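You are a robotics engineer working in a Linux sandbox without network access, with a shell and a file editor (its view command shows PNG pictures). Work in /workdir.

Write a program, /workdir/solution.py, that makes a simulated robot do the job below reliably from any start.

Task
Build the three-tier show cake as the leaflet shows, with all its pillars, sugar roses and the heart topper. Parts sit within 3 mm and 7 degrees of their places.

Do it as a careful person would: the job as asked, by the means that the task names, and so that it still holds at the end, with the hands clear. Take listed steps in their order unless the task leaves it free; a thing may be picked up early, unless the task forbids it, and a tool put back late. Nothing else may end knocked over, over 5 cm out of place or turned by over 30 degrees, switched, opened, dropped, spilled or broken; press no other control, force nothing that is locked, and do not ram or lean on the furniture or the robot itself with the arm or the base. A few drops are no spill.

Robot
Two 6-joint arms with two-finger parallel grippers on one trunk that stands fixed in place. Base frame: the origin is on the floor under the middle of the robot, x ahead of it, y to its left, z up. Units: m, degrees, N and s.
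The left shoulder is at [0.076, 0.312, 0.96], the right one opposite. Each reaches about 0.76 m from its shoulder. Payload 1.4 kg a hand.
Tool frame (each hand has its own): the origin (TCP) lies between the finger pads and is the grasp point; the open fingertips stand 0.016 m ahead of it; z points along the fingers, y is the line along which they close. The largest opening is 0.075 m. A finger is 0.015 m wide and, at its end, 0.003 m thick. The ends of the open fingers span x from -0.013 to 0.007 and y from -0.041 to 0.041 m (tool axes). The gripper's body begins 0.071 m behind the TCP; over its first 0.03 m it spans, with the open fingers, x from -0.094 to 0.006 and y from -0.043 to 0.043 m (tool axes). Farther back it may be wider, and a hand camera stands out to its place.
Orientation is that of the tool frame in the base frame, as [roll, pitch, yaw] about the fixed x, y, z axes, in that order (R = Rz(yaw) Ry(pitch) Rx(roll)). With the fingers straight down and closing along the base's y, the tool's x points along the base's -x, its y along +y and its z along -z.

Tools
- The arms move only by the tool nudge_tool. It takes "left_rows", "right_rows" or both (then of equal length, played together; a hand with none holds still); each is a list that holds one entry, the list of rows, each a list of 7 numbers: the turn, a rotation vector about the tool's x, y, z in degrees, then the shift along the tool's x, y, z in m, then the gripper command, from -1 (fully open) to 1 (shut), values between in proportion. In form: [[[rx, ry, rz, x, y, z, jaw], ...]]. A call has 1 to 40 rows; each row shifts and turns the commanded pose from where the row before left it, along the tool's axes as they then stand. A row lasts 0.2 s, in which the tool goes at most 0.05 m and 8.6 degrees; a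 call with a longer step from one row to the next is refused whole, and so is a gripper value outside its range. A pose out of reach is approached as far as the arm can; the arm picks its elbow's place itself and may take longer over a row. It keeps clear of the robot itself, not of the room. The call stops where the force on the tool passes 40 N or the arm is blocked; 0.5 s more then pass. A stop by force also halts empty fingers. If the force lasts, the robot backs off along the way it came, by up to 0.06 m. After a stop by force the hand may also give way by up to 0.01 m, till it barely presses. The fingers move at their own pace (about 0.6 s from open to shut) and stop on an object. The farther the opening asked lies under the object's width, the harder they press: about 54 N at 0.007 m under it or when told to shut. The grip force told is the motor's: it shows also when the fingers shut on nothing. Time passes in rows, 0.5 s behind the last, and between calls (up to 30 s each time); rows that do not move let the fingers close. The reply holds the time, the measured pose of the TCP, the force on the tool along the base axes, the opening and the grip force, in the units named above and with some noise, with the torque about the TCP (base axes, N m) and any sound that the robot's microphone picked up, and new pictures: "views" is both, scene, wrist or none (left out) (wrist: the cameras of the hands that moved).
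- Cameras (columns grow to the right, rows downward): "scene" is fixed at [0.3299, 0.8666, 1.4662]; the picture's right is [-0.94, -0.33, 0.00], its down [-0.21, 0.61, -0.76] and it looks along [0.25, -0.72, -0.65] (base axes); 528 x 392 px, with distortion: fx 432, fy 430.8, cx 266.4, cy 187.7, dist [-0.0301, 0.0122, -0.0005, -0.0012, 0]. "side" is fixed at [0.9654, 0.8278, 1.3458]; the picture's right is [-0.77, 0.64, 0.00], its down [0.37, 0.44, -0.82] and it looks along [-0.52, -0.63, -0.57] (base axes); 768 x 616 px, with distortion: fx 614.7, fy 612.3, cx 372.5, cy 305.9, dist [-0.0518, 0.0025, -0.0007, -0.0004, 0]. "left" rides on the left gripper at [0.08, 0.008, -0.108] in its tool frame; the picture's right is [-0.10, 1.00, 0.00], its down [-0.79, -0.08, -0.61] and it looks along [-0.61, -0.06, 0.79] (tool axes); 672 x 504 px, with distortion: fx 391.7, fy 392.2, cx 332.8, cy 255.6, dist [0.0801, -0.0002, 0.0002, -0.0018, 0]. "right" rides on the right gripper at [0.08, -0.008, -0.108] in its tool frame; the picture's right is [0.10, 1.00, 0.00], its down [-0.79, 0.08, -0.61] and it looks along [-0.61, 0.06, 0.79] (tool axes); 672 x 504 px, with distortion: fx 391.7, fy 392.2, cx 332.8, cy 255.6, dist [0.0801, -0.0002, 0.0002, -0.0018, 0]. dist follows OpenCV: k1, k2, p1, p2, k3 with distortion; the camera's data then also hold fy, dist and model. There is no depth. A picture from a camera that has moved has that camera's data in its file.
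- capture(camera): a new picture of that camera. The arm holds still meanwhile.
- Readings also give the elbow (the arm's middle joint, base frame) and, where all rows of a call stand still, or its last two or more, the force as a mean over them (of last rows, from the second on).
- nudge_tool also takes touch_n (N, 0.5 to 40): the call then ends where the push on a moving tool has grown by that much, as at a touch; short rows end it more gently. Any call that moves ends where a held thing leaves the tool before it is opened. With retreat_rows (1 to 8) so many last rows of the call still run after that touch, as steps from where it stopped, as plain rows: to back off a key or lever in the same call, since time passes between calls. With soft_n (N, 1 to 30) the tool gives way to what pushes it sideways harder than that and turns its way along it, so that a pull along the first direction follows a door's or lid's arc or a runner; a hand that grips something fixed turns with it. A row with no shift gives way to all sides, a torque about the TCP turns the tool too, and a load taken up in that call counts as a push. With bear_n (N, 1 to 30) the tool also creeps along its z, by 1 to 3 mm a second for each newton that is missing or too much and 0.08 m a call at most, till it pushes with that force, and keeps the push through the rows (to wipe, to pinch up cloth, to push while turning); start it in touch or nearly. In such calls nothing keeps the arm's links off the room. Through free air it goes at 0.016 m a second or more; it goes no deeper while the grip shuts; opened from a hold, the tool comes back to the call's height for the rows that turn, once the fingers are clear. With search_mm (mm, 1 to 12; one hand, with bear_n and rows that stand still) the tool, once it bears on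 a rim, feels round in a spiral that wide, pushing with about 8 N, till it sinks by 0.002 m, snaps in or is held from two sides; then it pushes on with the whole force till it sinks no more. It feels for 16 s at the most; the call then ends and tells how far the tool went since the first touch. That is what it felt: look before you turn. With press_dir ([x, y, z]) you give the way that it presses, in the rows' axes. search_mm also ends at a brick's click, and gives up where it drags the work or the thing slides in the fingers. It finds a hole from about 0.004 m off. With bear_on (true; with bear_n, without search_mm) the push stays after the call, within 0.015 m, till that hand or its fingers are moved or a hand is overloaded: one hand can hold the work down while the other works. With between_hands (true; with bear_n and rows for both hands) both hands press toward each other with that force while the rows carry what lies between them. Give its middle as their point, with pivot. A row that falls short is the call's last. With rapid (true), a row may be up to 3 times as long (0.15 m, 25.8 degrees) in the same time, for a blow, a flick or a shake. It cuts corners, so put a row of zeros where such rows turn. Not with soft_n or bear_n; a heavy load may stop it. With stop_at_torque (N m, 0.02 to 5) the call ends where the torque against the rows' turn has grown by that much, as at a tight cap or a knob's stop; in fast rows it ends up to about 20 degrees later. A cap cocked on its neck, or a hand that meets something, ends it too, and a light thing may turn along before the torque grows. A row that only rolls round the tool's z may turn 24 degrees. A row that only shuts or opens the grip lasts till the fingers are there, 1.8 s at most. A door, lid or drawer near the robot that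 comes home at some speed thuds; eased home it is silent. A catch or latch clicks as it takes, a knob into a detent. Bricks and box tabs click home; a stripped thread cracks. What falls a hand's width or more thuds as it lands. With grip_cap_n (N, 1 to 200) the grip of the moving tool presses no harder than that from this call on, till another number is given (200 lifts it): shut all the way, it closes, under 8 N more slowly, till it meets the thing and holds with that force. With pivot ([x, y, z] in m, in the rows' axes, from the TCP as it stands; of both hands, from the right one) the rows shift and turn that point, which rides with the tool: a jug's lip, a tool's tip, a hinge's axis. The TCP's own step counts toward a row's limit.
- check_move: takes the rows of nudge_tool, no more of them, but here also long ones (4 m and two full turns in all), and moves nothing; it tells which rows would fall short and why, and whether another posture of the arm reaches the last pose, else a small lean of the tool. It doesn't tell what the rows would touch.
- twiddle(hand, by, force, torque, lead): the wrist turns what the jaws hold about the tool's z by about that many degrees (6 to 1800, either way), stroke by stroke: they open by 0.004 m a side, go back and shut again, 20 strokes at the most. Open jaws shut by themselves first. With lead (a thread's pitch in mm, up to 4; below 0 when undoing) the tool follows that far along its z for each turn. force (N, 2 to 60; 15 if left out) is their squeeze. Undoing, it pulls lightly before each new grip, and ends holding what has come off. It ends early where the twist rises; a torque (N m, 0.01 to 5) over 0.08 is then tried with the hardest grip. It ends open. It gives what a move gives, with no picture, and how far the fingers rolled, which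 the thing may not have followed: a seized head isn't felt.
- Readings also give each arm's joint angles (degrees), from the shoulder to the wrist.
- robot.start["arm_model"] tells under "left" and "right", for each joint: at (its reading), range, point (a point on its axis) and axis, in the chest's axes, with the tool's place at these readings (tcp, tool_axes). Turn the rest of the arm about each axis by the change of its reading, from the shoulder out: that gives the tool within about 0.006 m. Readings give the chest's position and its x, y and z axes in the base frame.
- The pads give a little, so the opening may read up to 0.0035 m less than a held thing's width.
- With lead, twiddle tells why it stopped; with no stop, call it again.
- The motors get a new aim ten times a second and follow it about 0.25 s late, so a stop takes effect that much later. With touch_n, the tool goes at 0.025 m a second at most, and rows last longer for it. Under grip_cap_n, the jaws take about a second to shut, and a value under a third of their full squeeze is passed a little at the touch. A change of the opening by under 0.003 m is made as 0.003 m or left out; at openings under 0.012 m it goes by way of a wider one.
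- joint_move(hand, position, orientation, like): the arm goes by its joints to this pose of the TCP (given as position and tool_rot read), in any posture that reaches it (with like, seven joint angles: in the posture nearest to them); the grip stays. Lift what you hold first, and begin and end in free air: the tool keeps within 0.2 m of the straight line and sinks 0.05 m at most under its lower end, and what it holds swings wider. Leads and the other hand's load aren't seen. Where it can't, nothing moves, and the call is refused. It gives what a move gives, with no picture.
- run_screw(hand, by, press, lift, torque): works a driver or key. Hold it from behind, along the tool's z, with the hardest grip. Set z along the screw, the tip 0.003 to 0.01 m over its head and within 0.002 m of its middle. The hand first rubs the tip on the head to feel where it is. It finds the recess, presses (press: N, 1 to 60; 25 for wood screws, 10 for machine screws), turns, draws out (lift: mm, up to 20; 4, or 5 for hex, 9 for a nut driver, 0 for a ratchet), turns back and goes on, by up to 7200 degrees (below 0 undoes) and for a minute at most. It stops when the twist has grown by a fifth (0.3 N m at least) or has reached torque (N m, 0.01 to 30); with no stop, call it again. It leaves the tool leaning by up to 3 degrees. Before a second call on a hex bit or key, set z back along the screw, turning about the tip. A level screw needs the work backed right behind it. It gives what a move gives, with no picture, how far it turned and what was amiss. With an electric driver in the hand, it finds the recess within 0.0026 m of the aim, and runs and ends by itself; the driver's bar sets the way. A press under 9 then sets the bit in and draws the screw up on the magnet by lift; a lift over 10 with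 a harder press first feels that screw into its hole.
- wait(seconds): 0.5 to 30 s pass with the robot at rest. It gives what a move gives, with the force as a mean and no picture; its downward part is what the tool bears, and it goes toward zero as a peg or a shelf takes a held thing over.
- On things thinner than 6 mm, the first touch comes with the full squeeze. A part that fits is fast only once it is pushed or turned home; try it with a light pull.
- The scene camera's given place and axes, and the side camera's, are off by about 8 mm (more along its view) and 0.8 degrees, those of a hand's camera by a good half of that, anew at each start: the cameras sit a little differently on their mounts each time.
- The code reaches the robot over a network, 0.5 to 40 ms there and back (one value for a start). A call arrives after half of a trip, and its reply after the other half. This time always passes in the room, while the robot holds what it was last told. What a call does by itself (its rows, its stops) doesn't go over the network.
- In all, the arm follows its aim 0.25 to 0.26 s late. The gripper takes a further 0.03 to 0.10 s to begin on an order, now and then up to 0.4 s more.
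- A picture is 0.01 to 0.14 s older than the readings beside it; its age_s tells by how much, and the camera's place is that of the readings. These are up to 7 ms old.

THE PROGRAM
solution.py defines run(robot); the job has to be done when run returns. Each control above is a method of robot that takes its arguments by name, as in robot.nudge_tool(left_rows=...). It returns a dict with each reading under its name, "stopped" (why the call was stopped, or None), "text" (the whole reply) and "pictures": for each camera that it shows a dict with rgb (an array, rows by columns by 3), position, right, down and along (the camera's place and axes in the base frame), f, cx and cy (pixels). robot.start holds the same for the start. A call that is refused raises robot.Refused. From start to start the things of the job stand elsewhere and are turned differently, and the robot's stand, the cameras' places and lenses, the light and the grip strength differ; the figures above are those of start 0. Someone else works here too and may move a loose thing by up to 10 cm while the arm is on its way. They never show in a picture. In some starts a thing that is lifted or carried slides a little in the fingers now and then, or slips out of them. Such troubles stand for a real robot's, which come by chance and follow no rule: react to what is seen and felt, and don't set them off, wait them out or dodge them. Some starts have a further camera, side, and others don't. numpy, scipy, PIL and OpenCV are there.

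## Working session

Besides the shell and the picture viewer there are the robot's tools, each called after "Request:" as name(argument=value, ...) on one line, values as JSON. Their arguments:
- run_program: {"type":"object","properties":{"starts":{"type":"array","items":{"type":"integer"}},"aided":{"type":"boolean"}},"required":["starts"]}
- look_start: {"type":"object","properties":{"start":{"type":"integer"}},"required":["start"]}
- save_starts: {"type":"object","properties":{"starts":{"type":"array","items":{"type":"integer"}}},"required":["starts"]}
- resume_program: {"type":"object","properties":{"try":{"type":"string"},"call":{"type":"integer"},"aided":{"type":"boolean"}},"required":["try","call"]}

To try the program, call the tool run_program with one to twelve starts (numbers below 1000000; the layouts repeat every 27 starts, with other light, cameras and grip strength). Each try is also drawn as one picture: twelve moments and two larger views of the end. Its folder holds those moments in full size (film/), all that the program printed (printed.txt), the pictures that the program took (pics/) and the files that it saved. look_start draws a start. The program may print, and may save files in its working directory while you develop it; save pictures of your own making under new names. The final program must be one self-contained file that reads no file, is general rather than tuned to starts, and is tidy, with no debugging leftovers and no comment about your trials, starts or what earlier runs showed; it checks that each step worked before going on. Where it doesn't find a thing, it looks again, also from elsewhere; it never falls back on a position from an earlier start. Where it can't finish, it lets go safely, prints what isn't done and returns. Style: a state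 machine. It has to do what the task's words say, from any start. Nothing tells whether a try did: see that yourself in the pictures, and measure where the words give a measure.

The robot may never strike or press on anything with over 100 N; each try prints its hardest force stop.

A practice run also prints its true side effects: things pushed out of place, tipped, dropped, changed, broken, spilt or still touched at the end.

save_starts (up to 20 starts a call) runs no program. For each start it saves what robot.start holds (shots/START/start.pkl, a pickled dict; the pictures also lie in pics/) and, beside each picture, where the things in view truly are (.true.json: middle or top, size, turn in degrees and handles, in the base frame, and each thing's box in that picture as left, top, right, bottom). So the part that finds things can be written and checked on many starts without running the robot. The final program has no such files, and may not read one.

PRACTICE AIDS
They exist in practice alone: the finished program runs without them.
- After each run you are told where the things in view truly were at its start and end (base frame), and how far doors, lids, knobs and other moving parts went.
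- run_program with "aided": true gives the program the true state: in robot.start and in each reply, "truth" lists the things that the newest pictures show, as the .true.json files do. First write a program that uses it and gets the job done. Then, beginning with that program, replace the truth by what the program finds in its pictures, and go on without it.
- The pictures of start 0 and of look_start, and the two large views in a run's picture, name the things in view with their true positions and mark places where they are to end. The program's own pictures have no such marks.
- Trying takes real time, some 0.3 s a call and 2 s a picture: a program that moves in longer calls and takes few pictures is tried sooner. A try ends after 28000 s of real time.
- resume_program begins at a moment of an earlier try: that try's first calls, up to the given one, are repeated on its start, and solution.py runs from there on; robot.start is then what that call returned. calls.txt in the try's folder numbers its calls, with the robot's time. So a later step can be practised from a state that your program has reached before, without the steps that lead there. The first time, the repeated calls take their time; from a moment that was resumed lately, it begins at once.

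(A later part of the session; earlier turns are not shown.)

```bash
cd /workdir && ls && ls src dev && head -40 runs/027_start453/log.txt; cat dev/build.sh
```

```text
dev
log.txt
pics
runs
shots
snap
solution.py
src
start0
tmp
dev:
arm0.py
armerr.py
armerr2.py
back1.py
back2.py
build.sh
cal1.py
cal2.py
crop.py
disc.py
e1.py
e2.py
e3.py
e4.py
e5.py
edit.py
emu.py
fing0.py
fric.py
held.py
kin.py
leaf.py
lib.py
mock.py
mont.py
mount80.py
ov.py
plan1.py
plan10.py
plan2.py
plan3.py
plan4.py
plan5.py
plan6.py
plan7.py
plan8.py
plan9.py
q1.py
q10.py
q11.py
q12.py
q2.py
q3.py
q4.py
q5.py
q6.py
q7.py
q8.py
reach1.py
reach2.py
reach3.py
reach4.py
refine.py
refine2.py
refine3.py
rep.py
resume.py
scene.py
slid.py
snap.py
stack.py
stack2.py
stiff.py
t1.py
t2.py
tail.sh
turnchk.py
util.py
why.py
wrap.py

src:
10_geometry.py
20_shapes.py
25_parts.py
30_picture.py
40_belief.py
50_sight.py
55_things.py
60_hand.py
70_plan.py
80_bench.py
90_build.py
== survey [2s c0] 
      c1 L rows 16 at [460.6, 107.2, 975.2] lead [-0.7, -1.0, -3.3] gap 75.0 bias [0.0, 0.0, 0.0]
   pic1 L large tier: ok r0.80 0.81 moved 88.8mm 3.9deg at [581.0, 18.9, 740.0] yaw 2.8  3.2s
   pic1 L pillar rack: ok 0.59 moved 142.7mm 0.8deg at [502.2, 234.4, 740.0] yaw 0.8 [('long pillar', 0.32), ('short pillar', 0.54), ('short pillar', 0.5)] 2.6s
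   pic1 L flower rack: ok 0.92 moved 287.7mm 2.5deg at [519.4, -185.8, 740.0] yaw -2.3  1.4s
   pic1 L medium tier: FAIL r0.13 0.12 moved 0.0mm 0.0deg at [550.0, 100.0, 776.0] yaw 0.0 [('medium tier', 0.12)] 3.0s
   pic1 L small tier: FAIL r0.31 0.25 moved 0.0mm 0.0deg at [550.0, 100.0, 776.0] yaw 0.0 [('small tier', 0.25)] 2.4s
      c3 R rows 14 at [383.5, -103.8, 996.6] lead [1.9, 1.7, 0.6] gap 75.0 bias [0.0, 0.0, 0.0]
   pic2 R large tier: ok 0.90 moved 17.0mm 4.1deg at [582.0, 19.7, 740.0] yaw 4.9  0.5s
   pic2 R pillar rack: FAIL 0.23 moved 0.0mm 0.0deg at [550.0, -80.0, 740.0] yaw 0.0 [('pillar rack', 0.18), ('long pillar', 0.26), ('short pillar', 0.23), ('long pillar', 0.42), ('short pillar', 0.4), ('long pillar', 0.03), ('short pillar', 0.0)] 1.8s
   pic2 R flower rack: ok 0.97 moved 109.6mm 0.4deg at [526.8, -187.1, 740.0] yaw -0.4  2.3s
   pic2 R medium tier: FAIL r0.45 0.38 moved 0.0mm 0.0deg at [550.0, -80.0, 776.0] yaw 0.0 [('medium tier', 0.38)] 3.0s
   pic2 R small tier: ok r0.96 0.95 moved 285.0mm 2.5deg at [630.9, -353.2, 776.0] yaw -2.5  2.9s
      c5 L rows 10 at [440.6, 353.4, 969.9] lead [-1.4, -3.3, 1.0] gap 75.0 bias [-0.3, 0.6, -0.3]
   pic3 L pillar rack: FAIL 0.16 moved 0.0mm 0.0deg at [530.0, 360.0, 740.0] yaw -0.0 [('pillar rack', 0.09), ('long pillar', 0.21), ('short pillar', 0.12), ('long pillar', 0.0), ('short pillar', 0.25), ('long pillar', 0.42), ('short pillar', 0.15)] 2.1s
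   pic3 L medium tier: ok r0.84 0.85 moved 131.5mm 0.7deg at [639.5, 431.8, 776.0] yaw -0.7  2.6s
      c7 R rows 9 at [440.3, -308.3, 976.4] lead [3.1, 0.6, -1.9] gap 75.0 bias [0.1, -0.3, 0.2]
   pic4 R flower rack: ok 0.99 moved 4.2mm 0.4deg at [526.1, -187.5, 740.0] yaw -0.5  0.6s
   pic4 R small tier: ok 0.90 moved 0.3mm 0.0deg at [630.5, -353.7, 776.0] yaw -2.5  0.3s
   pic4 R pillar rack: FAIL 0.04 moved 0.0mm 0.0deg at [530.0, -330.0, 740.0] yaw -0.0 [('pillar rack', 0.0), ('long pillar', 0.08), ('short pillar', 0.07), ('long pillar', 0.0), ('short pillar', 0.16), ('long pillar', 0.0), ('short pillar', 0.0)] 1.9s
      c9 L rows 5 at [491.3, 321.0, 994.6] lead [1.3, -3.0, 0.1] gap 75.0 bias [-0.4, 0.8, -0.4]
   pic5 L medium tier: ok 0.90 moved 1.1mm 0.6deg at [639.5, 431.7, 776.0] yaw -1.2  0.1s
   pic5 L pillar rack: FAIL 0.13 moved 0.0mm 0.0deg at [660.0, 330.0, 740.0] yaw -0.0 [('pillar rack', 0.06), ('short pillar', 0.16), ('long pillar', 0.11), ('short pillar', 0.14), ('long pillar', 0.3), ('short pillar', 0.0)] 1.6s
      c11 R rows 5 at [494.6, -321.6, 997.4] lead [1.6, -1.5, 0.2] gap 75.0 bias [0.5, -0.7, 0.2]
   pic6 R small tier: ok 0.94 moved 0.9mm 0.0deg at [631.0, -353.3, 776.0] yaw -2.5  0.2s
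   pic6 R pillar rack: FAIL 0.13 moved 0.0mm 0.0deg at [660.0, -330.0, 740.0] yaw -0.0 [('pillar rack', 0.0), ('long pillar', 0.1), ('short pillar', 0.28), ('long pillar', 0.15), ('long pillar', 0.03), ('short pillar', 0.22)] 1.9s
      c13 L rows 9 at [361.7, 187.1, 973.6] lead [-2.9, 1.5, -0.7] gap 75.0 bias [-0.4, 0.3, -0.0]
   pic7 L large tier: ok 0.84 moved 1.3mm 0.2deg at [581.5, 19.9, 740.0] yaw 4.9  0.2s
   pic7 L medium tier: ok 0.94 moved 2.0mm 0.1deg at [639.4, 431.3, 776.0] yaw -1.1  0.0s
   pic7 L pillar rack: FAIL 0.26 moved 0.0mm 0.0deg at [450.0, 200.0, 740.0] yaw -0.0 [('pillar rack', 0.15), ('long pillar', 0.04), ('short pillar', 0.07), ('short pillar', 0.18), ('long pillar', 0.26), ('short pillar', 0.37)] 1.2s
      c15 R rows 9 at [362.9, -189.9, 974.1] lead [-1.2, -3.3, 0.9] gap 75.0 bias [0.2, -0.6, 0.4]
   pic8 R large tier: ok 0.91 moved 1.9mm 0.5deg at [582.1, 21.4, 740.0] yaw 5.2  0.1s
   pic8 R flower rack: ok 0.96 moved 0.3mm 0.0deg at [526.9, -185.6, 740.0] yaw -0.5  0.1s
   pic8 R pillar rack: FAIL 0.15 moved 0.0mm 0.0deg at [450.0, -200.0, 740.0] yaw -0.0 [('pillar rack', 0.28), ('long pillar', 0.14), ('short pillar', 0.08), ('long pillar', 0.17), ('short pillar', 0.1), ('long pillar', 0.16), ('short pillar', 0.03)] 0.6s
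      c17 L rows 5 at [412.7, 224.4, 973.0] lead [-1.7, 0.0, -1.8] gap 75.0 bias [-0.3, 0.5, -0.2]
   pic9 L large tier: ok 0.80 moved 1.8mm 0.1deg at [582.3, 21.6, 740.0] yaw 5.1  0.2s
   pic9 L medium tier: ok 0.94 moved 0.5mm 0.1deg at [639.4, 431.4, 776.0] yaw -1.0  0.1s
   pic9 L pillar rack: ok 0.58 moved 12.8mm 3.1deg at [489.4, 233.1, 740.0] yaw 3.1 [('long pillar', 0.54), ('short pillar', 0.46), ('short pillar', 0.45), ('long pillar', 0.51), ('short pillar', 0.5)] 1.8s
      c19 R rows 5 at [432.0, -179.5, 974.4] lead [-1.7, -1.3, -0.5] gap 75.0 bias [0.0, -0.1, 0.1]
   pic10 R large tier: ok 0.87 moved 1.7mm 0.3deg at [582.1, 21.3, 740.0] yaw 5.0  0.2s
#!/bin/bash
# build.sh [extra files]: concatenates src into solution.py (drops the ~ marks of fitted numbers)
cd /workdir; cat src/*.py "$@" | sed -E 's/~(-?[0-9]+\.[0-9]+)/\1/g' > solution.py
```

```bash
cd /workdir; wc -l src/*
```

```text
   189 src/10_geometry.py
   198 src/20_shapes.py
   144 src/25_parts.py
    96 src/30_picture.py
   130 src/40_belief.py
   181 src/50_sight.py
   199 src/55_things.py
   202 src/60_hand.py
   194 src/70_plan.py
   210 src/80_bench.py
   365 src/90_build.py
  2108 total
```

```bash
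cd /workdir && cat src/80_bench.py src/55_things.py
```

```text
# ---------------------------------------------------------------- the bench

class Bench:
    """The things on the table as far as the pictures have shown them, and the hands that look at them."""
    GOOD, FAIR = 0.7, 0.52
    STANDING = [spread((shift, shift, 0), (0, 0, angle)) for shift, angle in ((0.4, 0.3), (5, 4), (50, 10))]
    UNKNOWN = [spread((130, 130, 0), (0, 0, 10))]
    HELD = [spread((0.3, 0.1, 0.3), (0.5, 0.8, 0.4)), spread((3, 0.5, 3), (4, 7, 2)), spread((8, 1, 8), (8, 20, 6))]
    SURVEY = [(0.55, 0.1), (0.55, -0.08), (0.53, 0.36), (0.53, -0.33), (0.66, 0.33), (0.66, -0.33), (0.45, 0.2), (0.45, -0.2)]
    THIRD_OF_A_TURN = np.arange(-45, 75, 2.5)
    FARTHEST, EASY_REACH = 0.655, 0.63
    UNSEEN = fixture(((400, 800), (-600, 600), (0, TABLE / MM + 110)))

    def __init__(self, robot):
        self.belief = belief = Belief()
        self.hands = [Hand(robot, belief, side) for side in ('left', 'right')]
        self.large = Body(belief, 'large tier', None, offset(z=TABLE), ON_TABLE, large_shape())
        self.racks = pillars, flowers = Rack(belief, 'pillar rack', BIG_HOLE), Rack(belief, 'flower rack', SMALL_HOLE)
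        self.medium = Tier(belief, 'medium tier', MEDIUM_SIZE, 3.0, LONG_PILLAR_SPOTS, SHORT_PILLAR_SPOTS)
        self.small = Tier(belief, 'small tier', SMALL_SIZE, 1.6, SHORT_PILLAR_SPOTS, [])
        self.risers = [self.medium.riser, self.small.riser]
        loose = [Pillar(belief, *kind) for kind in [('long pillar', LONG_PILLAR), ('short pillar', SHORT_PILLAR)] * 3]
        loose += [Heart(belief, kind) if kind == 'heart' else Rose(belief, kind)
                  for kind in ('red', 'pink', 'pink', 'yellow', 'heart', 'pink')]
        for part, seat in zip(loose, pillars.seats + flowers.seats):
            part.rest_on(seat, 0.0)
            part.homes = seat.parent.seats
        self.parts = loose + [self.medium, self.small]
        self.latest, self.out_of_bounds = {}, []
        self.missing = [self.large, *self.racks, self.medium, self.small]
        for hand in self.hands:
            fingers = hand.solids()[:2]
            Sight(Picture(robot.start['pictures'][hand.side]), hand.camera, fingers).fit(fingers)

    @property
    def things(self):
        return [self.large, *self.racks, *self.parts]

    @property
    def solids(self):
        return [solid for solid in self.things + self.risers if not any(map(solid.rides_on, self.missing))]

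    def lose(self, thing):
        if thing not in self.missing:
            self.missing.append(thing)

    def write_off(self, part):
        if part.seat:
            part.seat.part = None
        self.parts.remove(part)

    def take(self, part, hand, grip, hold):
        part.ride_in(hand, grip, hold)
        for rack in self.racks:
            rack.show_empty_holes()

    def set_down(self, part, hand, seat):
        hand.load = None
        part.rest_on(seat, yaw_of(inverse(seat.pose) @ part.pose))
        for rack in self.racks:
            rack.show_empty_holes()

    def pose_shown(self, part, hand):
        """Where the hand's latest picture shows a part that may stand proud of its seat; None if it doesn't show there."""
        start = self.belief.snapshot()
        part.loosen(spread((0, 0, 2.5), (1, 1, 0)))
        share, pose = self.latest[hand].fit([part]) or 0.0, part.pose
        self.belief.restore(start)
        return pose if share > self.FAIR else None

    def other(self, hand):
        return self.hands[hand is self.hands[0]]

    def obstacles(self, *but):
        return ROOM + self.out_of_bounds + [solid for solid in self.things + self.risers if solid not in but]

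    def reach_any(self, hand, goals):
        """Takes an arm to the first of some postures that it has a way to; the other arm makes way if it has to."""
        other = self.other(hand)
        for goal in goals:
            route = plan_route(hand, goal, self.obstacles(hand.load) + other.solids())
            if route is None and not other.load and length(other.angles - other.home) > 0.1 and goal is not hand.home:
                return self.reach_any(other, [other.home]) and self.reach_any(hand, goals)
            if route is not None:
                hand.follow(route)
                return True
        return False

    def travel(self, hand, goal):
        if not self.reach_any(hand, [goal]):
            raise Trouble(f'the {hand.side} arm finds no clear way')

    def overlook(self, hand, pose):
        """Takes the hand to where it is over a pose, and above the loose things wherever they may stand."""
        poses = moved(pose, np.outer(np.arange(20, 150, 10) * MM, UP))
        clear = np.isfinite(strain(hand, poses, hand.opening, self.obstacles(hand.load) + [self.UNSEEN]))
        return self.reach_any(hand, hand.solve(poses)[clear][:1])

    def view(self, hand, targets, elevations, distance, keep_clear=(), blockers=(), other_eye=None):
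        """Takes the hand's camera to where it sees the targets; tells whether it got to such a place."""
        busy = self.other(hand).solids() if self.other(hand).load else []
        hand.opening = OPEN
        return self.reach_any(hand, plan_views(hand, targets, elevations, distance, self.obstacles() + busy + list(keep_clear),
                                               self.solids + list(blockers), other_eye))

    def way_nearer(self):
        """The shortest clear shift that brings the cake within easy reach, or the one that comes closest."""
        x, y = combinations(range(-120, 1, 5), range(-60, 61, 10)) * MM
        shifts, rim = np.c_[x, y, 0 * x], np.c_[ring_of(BOARD_RADIUS, range(0, 360, 10)), np.full(36, 34 * MM)]
        paths = apply(self.large.pose, rim) + shifts[:, None, None] * np.linspace(0, 1, 6)[:, None, None]
        room = np.min([hull.distance(apply(inverse(solid.pose), paths)).min(2)
                       for solid in (*self.racks, self.medium, self.small) for hull in solid.shape.hulls], 0)
        clear = room.min(1) >= min(room[0, 0] - MM, 8 * MM)
        excess = np.maximum(self.large.pose[0, 3] + x - self.EASY_REACH, 0)
        return shifts[np.argmin(np.where(clear, length(shifts) + 5 * excess, np.inf))]

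    def sight(self, hand):
        picture = hand.picture()
        self.latest[hand] = Sight(picture, hand.camera, self.solids + hand.solids()[:3] + self.other(hand).solids())
        return self.latest[hand]

    def track(self, sight, thing, doubts, enough=GOOD, toll=0.09):
        """Fits a thing with all that it carries, giving it more and more play.

        Tells whether it was made out, or None if the picture doesn't show its place.
        """
        family = [thing] + [part for part in self.parts if part.rides_on(thing) and part is not thing]
        start = best = self.belief.snapshot()
        best_share = self.FAIR
        for rung, doubt in enumerate(doubts):
            self.belief.restore(start)
            thing.loosen(doubt)
            if doubt[5] > 8 * DEG and thing in (self.large, self.medium, self.small):
                sight.fit([thing], round_only=True)
                self.find_turn(sight, family)
            share = sight.fit(family)
            if (share or 0.0) - toll * rung > best_share:
                best, best_share = self.belief.snapshot(), share - toll * rung
            if share is None or share > enough:
                break
        self.belief.restore(best)
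        return None if share is None and rung == 0 else best is not start

    def track_held(self, sight, part):
        return self.track(sight, part, self.HELD, 0.66, 0.12)

    def find_turn(self, sight, family, toll=0.0):
        """Turns a cake about its axis to where its holes, its pegs and the parts on it fit best; tells by how much."""
        cake, start, support = family[0], family[0].value, []
        turns = self.THIRD_OF_A_TURN - (0.0 if cake.parent else yaw_of(start))
        for degrees in turns:
            cake.value = start @ frame(about_z(degrees))
            support.append(sight.support(family))
        best = turns[np.argmax(np.array(support) - 0.002 * np.abs(turns) - toll * (turns != 0))]
        cake.value = start @ frame(about_z(best))
        return best

    def survey(self, spots):
        """While a thing is missing, the arms keep above all that may stand on the table."""
        for hand in self.hands:
            if clearance(hand, hand.angles, hand.gap, [self.UNSEEN])[0] < 0.5 and not self.overlook(hand, hand.tool.pose):
                self.reach_any(hand, [hand.home])
        self.out_of_bounds = [self.UNSEEN]
        try:
            self.scan(list(spots))
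        finally:
            self.out_of_bounds = []

    def scan(self, spots):
        """Looks down at places on the table, and again at what was only glimpsed, until nothing is missing."""
        for _ in range(len(spots) + 8):
            if not self.missing or not spots:
                return
            x, y = spots.pop(0)
            hand = self.hands[int(y < 0)]
            hand = self.other(hand) if hand.load else hand
            if not self.view(hand, np.array([[x, y, TABLE + 0.03]]), (55, 45, 65), 0.4):
                continue
            sight = self.sight(hand)
            for thing in self.things:
                due = not thing.parent and thing not in self.missing and self.in_view(sight, thing) > 0.5
                if due and self.track(sight, thing, self.STANDING) is False:
                    self.lose(thing)
            for thing in list(self.missing):
                glimpse = self.discover(sight, thing, (x, y))
                if glimpse is not None and all(length(glimpse - spot) > 0.03 for spot in [(x, y), *spots]):
                    spots.append(glimpse)

    @staticmethod
    def in_view(sight, thing):
        """Which share of a thing's outline lies in the picture and clear of the arms."""
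        points = sight.outline(thing, 7.0).points
        arms = [solid for solid in sight.solids if solid.halo]
        return np.mean(sight.picture.holds(sight.pixels(points)) & ~hidden(sight.eye, points, arms))

    def discover(self, sight, thing, spot):
        """Searches a picture for a missing thing; tells its place if it shows too little or too dimly to be sure."""
        start = self.belief.snapshot()
        thing.attach(None, frame(thing.value[:3, :3], (*spot, thing.value[2, 3])), ON_TABLE)
        family = [solid for solid in self.things if solid.rides_on(thing)]
        sight.solids += family
        glimpse = thing.pose[:2, 3] if self.track(sight, thing, self.UNKNOWN) else None
        if glimpse is not None and self.in_view(sight, thing) > 0.55 and np.mean([*sight.shares.values()]) > self.GOOD:
            self.missing.remove(thing)
            return None
        del sight.solids[-len(family):]
        self.belief.restore(start)
        return glimpse


# ---------------------------------------------------------------- the parts and how they may be held

TABLE = 0.74
OPEN = 75 * MM
ON_TABLE = spread((1, 1, 0), (0, 0, 1))
AZIMUTHS = np.arange(0, 360, 5)


class Part(Body):
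    """A thing that goes onto the cake. Its origin lies in the middle of the face that it rests on."""
    symmetry = len(AZIMUTHS)
    peg_spots = [CENTRE]
    weight, least_leeway, regrip_cost, turning_cost = 0.0, 5.0, 8.0, 0.0
    stages, leans = (0.35, 1.0), ()
    hover, tolerance = 7 * MM, 1.5 * MM
    side_view = (2, 9, 17, 26), (25, 15, 35, 5), 0.2
    seat = None
    play = spread((0.3, 0.3, 0.2), (0.6, 0.6, 0))

    def __init__(self, belief, name):
        super().__init__(belief, name, None, offset(z=TABLE + RISER_HEIGHT * MM), ON_TABLE, self.shape_when(loose=False))
        self.homes, self.shunned = [], {}

    @property
    def is_round(self):
        return self.symmetry == len(AZIMUTHS)

    def rest_on(self, seat, yaw):
        self.seat, seat.part, self.shape = seat, self, self.shape_when(loose=False)
        self.attach(seat.parent, seat.value @ frame(about_z(wrap(yaw, 360 / self.symmetry))), self.play)

    def ride_in(self, hand, grip, hold):
        """The fingers have closed on it at about `grip`; they centre it, and it settles toward `hold`."""
        self.seat.part = self.seat = None
        self.shape, hand.load = self.shape_when(loose=True), self
        local = inverse(hold) @ grip @ inverse(hand.tool.pose) @ self.pose
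        local[1, 3] = inverse(hold)[1, 3]
        self.attach(hand.tool, local, spread((0.8, 0.5, 0.8), 1.5))

    def fills(self, gap):
        return abs(gap - self.width) < 9 * MM

    @property
    def peg_tips(self):
        return np.array([(*spot, -self.peg) for spot in self.peg_spots])

    @property
    def corners(self):
        return np.concatenate([hull.corners for hull in self.shape.hulls] + [self.peg_tips])

    @property
    def lift(self):
        """How high over a seat it travels."""
        return self.peg + 2.5 * self.hover

    def approach(self, grasps):
        """Where the open hand comes from, and goes back to."""
        return moved(grasps, 25 * MM * (UP - grasps[..., :3, 2]))

    def holds(self):
        """The grips as they are once the part has settled between the fingers."""
        return self.grips()[0]

    @staticmethod
    def pinches(tilts, pad, tip_heights):
        """Grips that have the part's axis run through the point `pad` of the tool and the fingertips at a height."""
        rotation = tool_rotation(0.0, tilts)
        position = -rotate(rotation, np.array(pad) * MM)
        position[:, 2] = tip_heights * MM - rotate(rotation, np.array([6.5, 0, 15.5]) * MM)[:, 2]
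        return frame(about_z(AZIMUTHS)) @ frame(rotation, position)[:, None]


class Rose(Part):
    peg, squeeze = 22 * MM, 30.0

    def __init__(self, belief, colour):
        self.colour, self.width = colour, (36 if colour == 'red' else 26) * MM
        self.height, self.opening = self.width * 0.73, self.width + 20 * MM
        super().__init__(belief, colour + ' rose')

    def shape_when(self, loose):
        return rose_shape(self.colour, self.width / MM, loose)

    def grips(self):
        tilts = np.arange(15.0, 76, 4)
        grips = self.pinches(tilts, (-3, 0, 8), self.height / MM - 13.5)
        return grips, np.repeat(((tilts - 42) / 25)[:, None] ** 2, len(AZIMUTHS), 1)


class Pillar(Part):
    peg, width, opening, squeeze = 26 * MM, 24 * MM, 44 * MM, 40.0

    def __init__(self, belief, name, height):
        self.height = height * MM
        super().__init__(belief, name)

    def shape_when(self, loose):
        return pillar_shape(self.height / MM, loose)

    def grips(self):
        tilts, depths = combinations(np.arange(20, 85, 4), (26, 34))
        grips = self.pinches(tilts, (-3, 0, -2), self.height / MM - depths)
        return grips, np.repeat((((tilts - 45) / 25) ** 2 + (34 - depths) / 30)[:, None], len(AZIMUTHS), 1)


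class Heart(Part):
    symmetry, peg, width, height, opening, squeeze = 2, 22 * MM, 48 * MM, 55 * MM, 68 * MM, 20.0
    play = spread((0.3, 0.3, 0.2), (0.6, 0.6, 5))

    def shape_when(self, loose):
        return heart_shape(loose)

    def grips(self):
        """By its two edges, from about straight in front or behind."""
        tilts = np.arange(20.0, 89, 3)
        skew = np.abs(wrap(AZIMUTHS, 180))
        cost = ((tilts[:, None] - 45) / 25) ** 2 + np.where(skew <= 5, (skew / 5) ** 2, np.inf)
        return self.pinches(tilts, (-3, 0, 4), 43.5 - 11.5 * np.cos(tilts * DEG) - 9.5 * np.sin(tilts * DEG)), cost


class Tier(Part):
    symmetry, peg, opening, squeeze = 3, 11 * MM, OPEN, 50.0
    least_leeway, regrip_cost, turning_cost = 6.0, 25.0, 4.0
    stages, leans = (0.45, 0.72, 1.0), (1.5, 3.0, 4.5)
    hover, tolerance = 11 * MM, 2.2 * MM
    side_view = (2, 9), (4, 0, 8, 12), 0.25
    play = spread((0.8, 0.8, 0.3), (0.3, 0.3, 1))

    def __init__(self, belief, name, size, weight, peg_spots, hole_spots):
        self.size, self.weight, self.peg_spots, self.hole_spots = size, weight, peg_spots, hole_spots
        self.height = self.width = size[2] * MM
        super().__init__(belief, name)
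        self.riser = Body(belief, 'riser', self, offset(z=-RISER_HEIGHT * MM), spread(), riser_shape())
        self.seat = Seat('riser', self.riser, CENTRE, RISER_HEIGHT)
        self.seat.part, self.homes, self.sure_pose = self, [self.seat], np.eye(4)

    def rest_on(self, seat, yaw):
        super().rest_on(seat, yaw)
        self.sure_pose = self.pose
        if seat in self.homes:
            self.attach(None, self.pose, spread((4, 4, 0), (0, 0, 3)))
            self.riser.attach(self, offset(z=-RISER_HEIGHT * MM), spread())

    def ride_in(self, hand, grip, hold):
        if self.riser.parent:
            self.riser.attach(None, self.riser.pose, ON_TABLE)
        super().ride_in(hand, grip, hold)

    def shape_when(self, loose):
        return tier_shape(*self.size, self.peg_spots, self.hole_spots)

    def approach(self, grasps):
        return moved(grasps, -0.7 * self.size[0] * MM * unit(grasps[..., :3, 2] * (1, 1, 0)))

    def bites(self):
        """Grips with one finger flat on the icing and the other under the plate, and how far those dip as they enter."""
        plate, radius, height = self.size
        dips, rolls, sides = combinations(range(2, 17, 2), (-90, 90), np.arange(-2, 3) * (20 if radius > 60 else 5))
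        tips = np.sqrt(max(radius - 21, 31) ** 2 - np.maximum(np.abs(sides) - 6, 0) ** 2)
        return frame(tool_rotation(0.0, 90.0, rolls), np.c_[-tips - 15.5, sides, 0 * sides + height / 2] * MM), dips

    def holds(self):
        return frame(about_z(AZIMUTHS)) @ self.bites()[0][:, None]

    def grips(self):
        """Dipping fingers enter with the upper one clear of the icing, even if the lower one brushes the plate's rim."""
        holds, dips = self.bites()
        rim = apply(inverse(holds), np.c_[ring_of(self.size[0] * MM, AZIMUTHS), 0 * AZIMUTHS])
        rim = np.where(off_finger(rim) < 0, rim[..., 2], 0).min(1)
        dip = frame(turn(np.outer(dips * DEG, (0, 1, 0))))
        pivot = holds[:, :3, 3] + np.outer(rim, (1, 0, 0)) - self.height / 2 * UP
        grips = frame(position=pivot) @ dip @ frame(position=-pivot) @ holds
        above = apply(grips, [(0, 0, 15.5 * MM)])[:, 0, 2] + OPEN / 2 * np.cos(dips * DEG) - self.height
        room = above + (OPEN - self.height) / 2 / np.cos(dips * DEG)
        grips = moved(grips, np.outer(np.maximum(room / 2, 2 * MM) - above, UP))
        cost = (dips / 9) ** 2 + (holds[:, 1, 3] / (50 * MM)) ** 2 + (np.maximum(6 * MM - room, 0) / (3 * MM)) ** 2
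        beside_caps = off_finger(apply(inverse(self.holds()), self.peg_tips)).min(-1) - Pillar.width / 2
        crowding = np.where(beside_caps > 2 * MM, (np.maximum(8 * MM - beside_caps, 0) / (2.5 * MM)) ** 2, np.inf)
        return frame(about_z(AZIMUTHS)) @ grips[:, None], cost[:, None] + crowding


class Rack(Body):
    def __init__(self, belief, name, hole):
        super().__init__(belief, name, None, offset(z=TABLE), ON_TABLE, rack_shape(hole, []))
        self.hole = hole
        self.seats = [Seat(name, self, spot, RACK_HEIGHT) for spot in RACK_SPOTS]

    def show_empty_holes(self):
        self.shape = rack_shape(self.hole, [seat.value[:2, 3] for seat in self.seats if not seat.part])


class Seat(Solid):
    """Where a part rests on another thing, and the part that rests there."""

    def __init__(self, name, support, spot, height):
        super().__init__(support, offset(*spot, height * MM), None)
        self.name, self.part = name, None
```

```bash
cd /workdir && sed -n 40,100p runs/027_start453/log.txt | cut -c1-260; ls runs/027_start453 runs/027_start453/pics | head -40; cat dev/ov.py
```

```text
   pic10 R large tier: ok 0.87 moved 1.7mm 0.3deg at [582.1, 21.3, 740.0] yaw 5.0  0.2s
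   pic10 R flower rack: ok 0.97 moved 0.2mm 0.0deg at [526.8, -185.5, 740.0] yaw -0.6  0.4s
   pic10 R small tier: ok 0.84 moved 0.4mm 0.0deg at [631.1, -351.7, 776.0] yaw -2.5  0.2s
   pic10 R pillar rack: FAIL 0.32 moved 0.0mm 0.0deg at [519.4, -185.8, 740.0] yaw -0.0 [('long pillar', 0.2), ('short pillar', 0.22), ('long pillar', 0.15), ('short pillar', 0.27), ('long pillar', 0.08), ('short pillar', 0.03)] 1.8s
   TROUBLE not found: pillar rack
== recover [75s c20] 
== survey [75s c20] 
      c21 L rows 6 at [371.4, 126.4, 976.5] lead [0.5, -4.0, -0.5] gap 75.0 bias [-0.4, 0.6, -0.2]
   pic11 L large tier: ok 0.89 moved 0.7mm 0.1deg at [582.2, 21.4, 740.0] yaw 5.0  0.2s
   pic11 L flower rack: ok 0.96 moved 0.1mm 0.1deg at [527.0, -185.6, 740.0] yaw -0.5  0.4s
   pic11 L small tier: ok 0.93 moved 0.1mm 1.2deg at [631.2, -351.7, 776.0] yaw -3.7  0.1s
   pic11 L pillar rack: FAIL 0.31 moved 0.0mm 0.0deg at [550.0, 100.0, 740.0] yaw -0.0 [('pillar rack', 0.3), ('long pillar', 0.0), ('short pillar', 0.39), ('long pillar', 0.07), ('short pillar', 0.44), ('long pillar', 0.2), ('short pillar', 0.47)] 1.9s
      c23 R rows 6 at [375.0, -106.0, 976.7] lead [-1.1, -0.4, 2.2] gap 75.0 bias [-0.0, -0.2, 0.4]
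   pic12 R large tier: ok 0.91 moved 1.9mm 0.1deg at [582.0, 21.4, 740.0] yaw 4.9  0.2s
   pic12 R flower rack: ok 0.97 moved 0.3mm 0.0deg at [526.8, -185.6, 740.0] yaw -0.5  0.3s
   pic12 R pillar rack: ok 0.86 moved 318.5mm 3.1deg at [494.7, 233.6, 740.0] yaw 3.1  1.8s
== choose [87s c24] 
== post_watcher [90s c24] 
      c25 L rows 15 at [544.6, 164.7, 926.3] lead [0.5, 0.4, 0.1] gap 75.0 bias [-0.4, 0.5, -0.3]
   pic13 L large tier: ok 0.90 moved 3.2mm 0.4deg at [582.1, 21.3, 740.0] yaw 5.0  0.1s
== reach [95s c26] red rose right tilt 43 cost 0.0 seat red rose
      c27 R rows 7 at [447.4, -159.5, 867.4] lead [-2.6, -1.8, 0.7] gap 55.9 bias [0.1, -0.4, 0.4]
   pic14 R flower rack: ok 0.98 moved 1.8mm 0.2deg at [527.2, -185.8, 740.0] yaw -0.5  0.4s
      c29 R rows 4 at [445.4, -159.7, 850.1] lead [-2.2, -1.9, -3.2] gap 55.9 bias [-0.2, 0.4, -0.0]
   pic15 R flower rack: ok 0.97 moved 0.6mm 0.0deg at [527.1, -185.8, 740.0] yaw -0.5  0.2s
== grasp [98s c30] 
      c31 R rows 3 at [444.4, -162.2, 844.8] lead [-2.2, -0.7, -1.0] gap 55.9 bias [-0.2, 0.4, -0.2]
      c32 R rows 3 at [444.3, -160.0, 848.8] lead [-0.2, -0.1, 3.0] gap 55.9 bias [-0.5, 0.4, 0.0]
    settle 2 calls miss [0.7, -1.1, -1.0] 0.5deg
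      c33 R rows 4 at [449.4, -160.8, 831.4] lead [2.5, -1.1, 0.9] gap 55.9 bias [-0.3, 0.4, 0.0]
      c34 R rows 3 at [453.2, -159.8, 833.9] lead [-0.1, -0.4, -0.5] gap 55.9 bias [-0.3, 0.2, 0.0]
      c35 R rows 3 at [450.4, -160.4, 831.7] lead [-0.3, -0.4, 1.8] gap 55.9 bias [-0.3, 0.3, 0.0]
    settle 3 calls miss [0.5, 0.2, 0.9] 0.2deg
   pic16 R flower rack: ok 0.93 moved 1.1mm 0.1deg at [527.1, -185.6, 740.0] yaw -0.5  0.4s
      c37 R rows 5 at [459.4, -158.2, 802.9] lead [2.1, 0.2, 0.5] gap 55.9 bias [-0.3, 0.2, 0.0]
      c38 R rows 3 at [461.9, -157.8, 804.7] lead [1.2, -1.6, -0.3] gap 55.9 bias [-0.2, -0.1, 0.2]
    settle 2 calls miss [-0.2, -0.4, -0.2] 0.3deg
   pic17 R flower rack: ok 0.90 moved 0.4mm 0.0deg at [527.1, -185.5, 740.0] yaw -0.5  0.7s
    settle 0 calls miss [-0.8, 0.5, 0.3] 0.3deg
      c40 R rows 3 at [463.6, -158.0, 805.9] lead [-0.4, -1.7, -1.5] gap 34.0 bias [-0.2, -0.2, 0.2]
== lift [107s c40] 
      c41 R rows 5 at [464.7, -158.2, 818.8] lead [1.5, -0.3, 3.5] gap 34.0 bias [-0.2, -0.2, 0.2]
      c42 R rows 6 at [464.1, -157.7, 847.4] lead [1.4, -0.2, 3.4] gap 34.0 bias [-0.2, -0.2, 0.2]
    settle 1 calls miss [-0.5, -0.4, -1.9] 0.1deg
   pic18 R red rose: ok 0.95 moved 0.6mm 1.2deg at [470.2, -157.2, 816.8] yaw -0.4 inhand [16.0, 0.0, 26.0] lean 1.0  0.1s
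== carry [111s c43] 
      c44 R rows 14 at [576.9, 20.0, 899.7] lead [0.6, 0.1, -2.3] gap 34.0 bias [-0.1, 0.1, -0.2]
== align [113s c44] 
   pic19 L large tier: ok 0.89 moved 0.2mm 0.0deg at [582.1, 21.2, 740.0] yaw 5.0  0.2s
   pic19 L red rose: ok 0.95 moved 0.9mm 0.4deg at [581.8, 20.9, 869.6] yaw 5.4 inhand [16.1, 0.0, 25.8] lean 0.3  0.0s
   pic20 R large tier: ok 0.91 moved 4.4mm 0.4deg at [582.1, 21.3, 740.0] yaw 5.2  0.1s
   pic20 R red rose: ok 0.95 moved 0.2mm 0.4deg at [582.8, 17.4, 868.0] yaw 5.5 inhand [16.4, -0.0, 24.8] lean 0.5  0.1s
      c47 R rows 4 at [575.8, 19.8, 882.6] lead [1.9, 1.3, -0.4] gap 34.0 bias [-0.1, 0.2, -0.4]
      c48 R rows 3 at [577.7, 20.7, 883.8] lead [2.2, 1.4, 2.9] gap 34.0 bias [-0.2, 0.0, -0.5]
    settle 2 calls miss [-0.3, -0.3, 1.6] 0.2deg
   pic21 L large tier: ok 0.89 moved 0.3mm 0.0deg at [582.3, 21.2, 740.0] yaw 5.1  0.1s
   pic21 L red rose: ok 0.97 moved 0.4mm 0.1deg at [582.6, 21.6, 854.1] yaw 5.2 inhand [16.5, -0.0, 24.9] lean 0.3  0.0s
   pic22 R large tier: ok 0.94 moved 0.5mm 0.1deg at [582.3, 21.2, 740.0] yaw 5.2  0.1s
   pic22 R red rose: ok 0.92 moved 0.2mm 0.6deg at [583.1, 21.0, 853.2] yaw 5.2 inhand [16.2, -0.0, 25.0] lean 0.8  0.1s
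== insert [120s c50] 
      c51 R rows 3 at [579.0, 22.1, 886.2] lead [-0.1, 0.1, -2.5] gap 34.0 bias [-0.2, -0.4, -0.1]
runs/027_start453:
calls.txt
film
film.png
log.txt
ov
pics
printed.txt
rec.pkl
snap
solution.py

runs/027_start453/pics:
000_left.json
000_left.png
000_right.json
000_right.png
000_scene.json
000_scene.png
000_side.json
000_side.png
002_left.json
002_left.png
005_right.json
005_right.png
008_left.json
008_left.png
010_right.json
010_right.png
013_left.json
013_left.png
015_right.json
015_right.png
018_left.json
018_left.png
020_right.json
020_right.png
023_left.json
023_left.png
025_right.json
import sys,cv2,numpy as np
# ov.py run cols scale n n n ...
run,cols,scale=sys.argv[1],int(sys.argv[2]),float(sys.argv[3]); import glob
d='/workdir/runs/%03d_start%s'%(int(run.split('_')[0]),run.split('_')[1]) if not run.startswith('tmp') else '/workdir/'+run
ims=[]
for n in sys.argv[4:]:
    n,_,box=n.partition(':'); im=cv2.imread(f'{d}/ov/{int(n):03d}.jpg')
    if box: x0,y0,x1,y1=map(int,box.split(',')); im=im[y0:y1,x0:x1]
    im=cv2.resize(im,None,fx=scale,fy=scale,interpolation=cv2.INTER_AREA if scale<1 else cv2.INTER_CUBIC); cv2.putText(im,n,(4,16),0,.55,(0,255,255),2); ims.append(im)
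w=max(i.shape[1] for i in ims);h=max(i.shape[0] for i in ims); cols=min(cols,len(ims))
W=np.zeros((h*((len(ims)+cols-1)//cols),w*cols,3),np.uint8)
for k,i in enumerate(ims): W[(k//cols)*h:(k//cols)*h+i.shape[0],(k%cols)*w:(k%cols)*w+i.shape[1]]=i
cv2.imwrite('/workdir/tmp/o.png',W)
```

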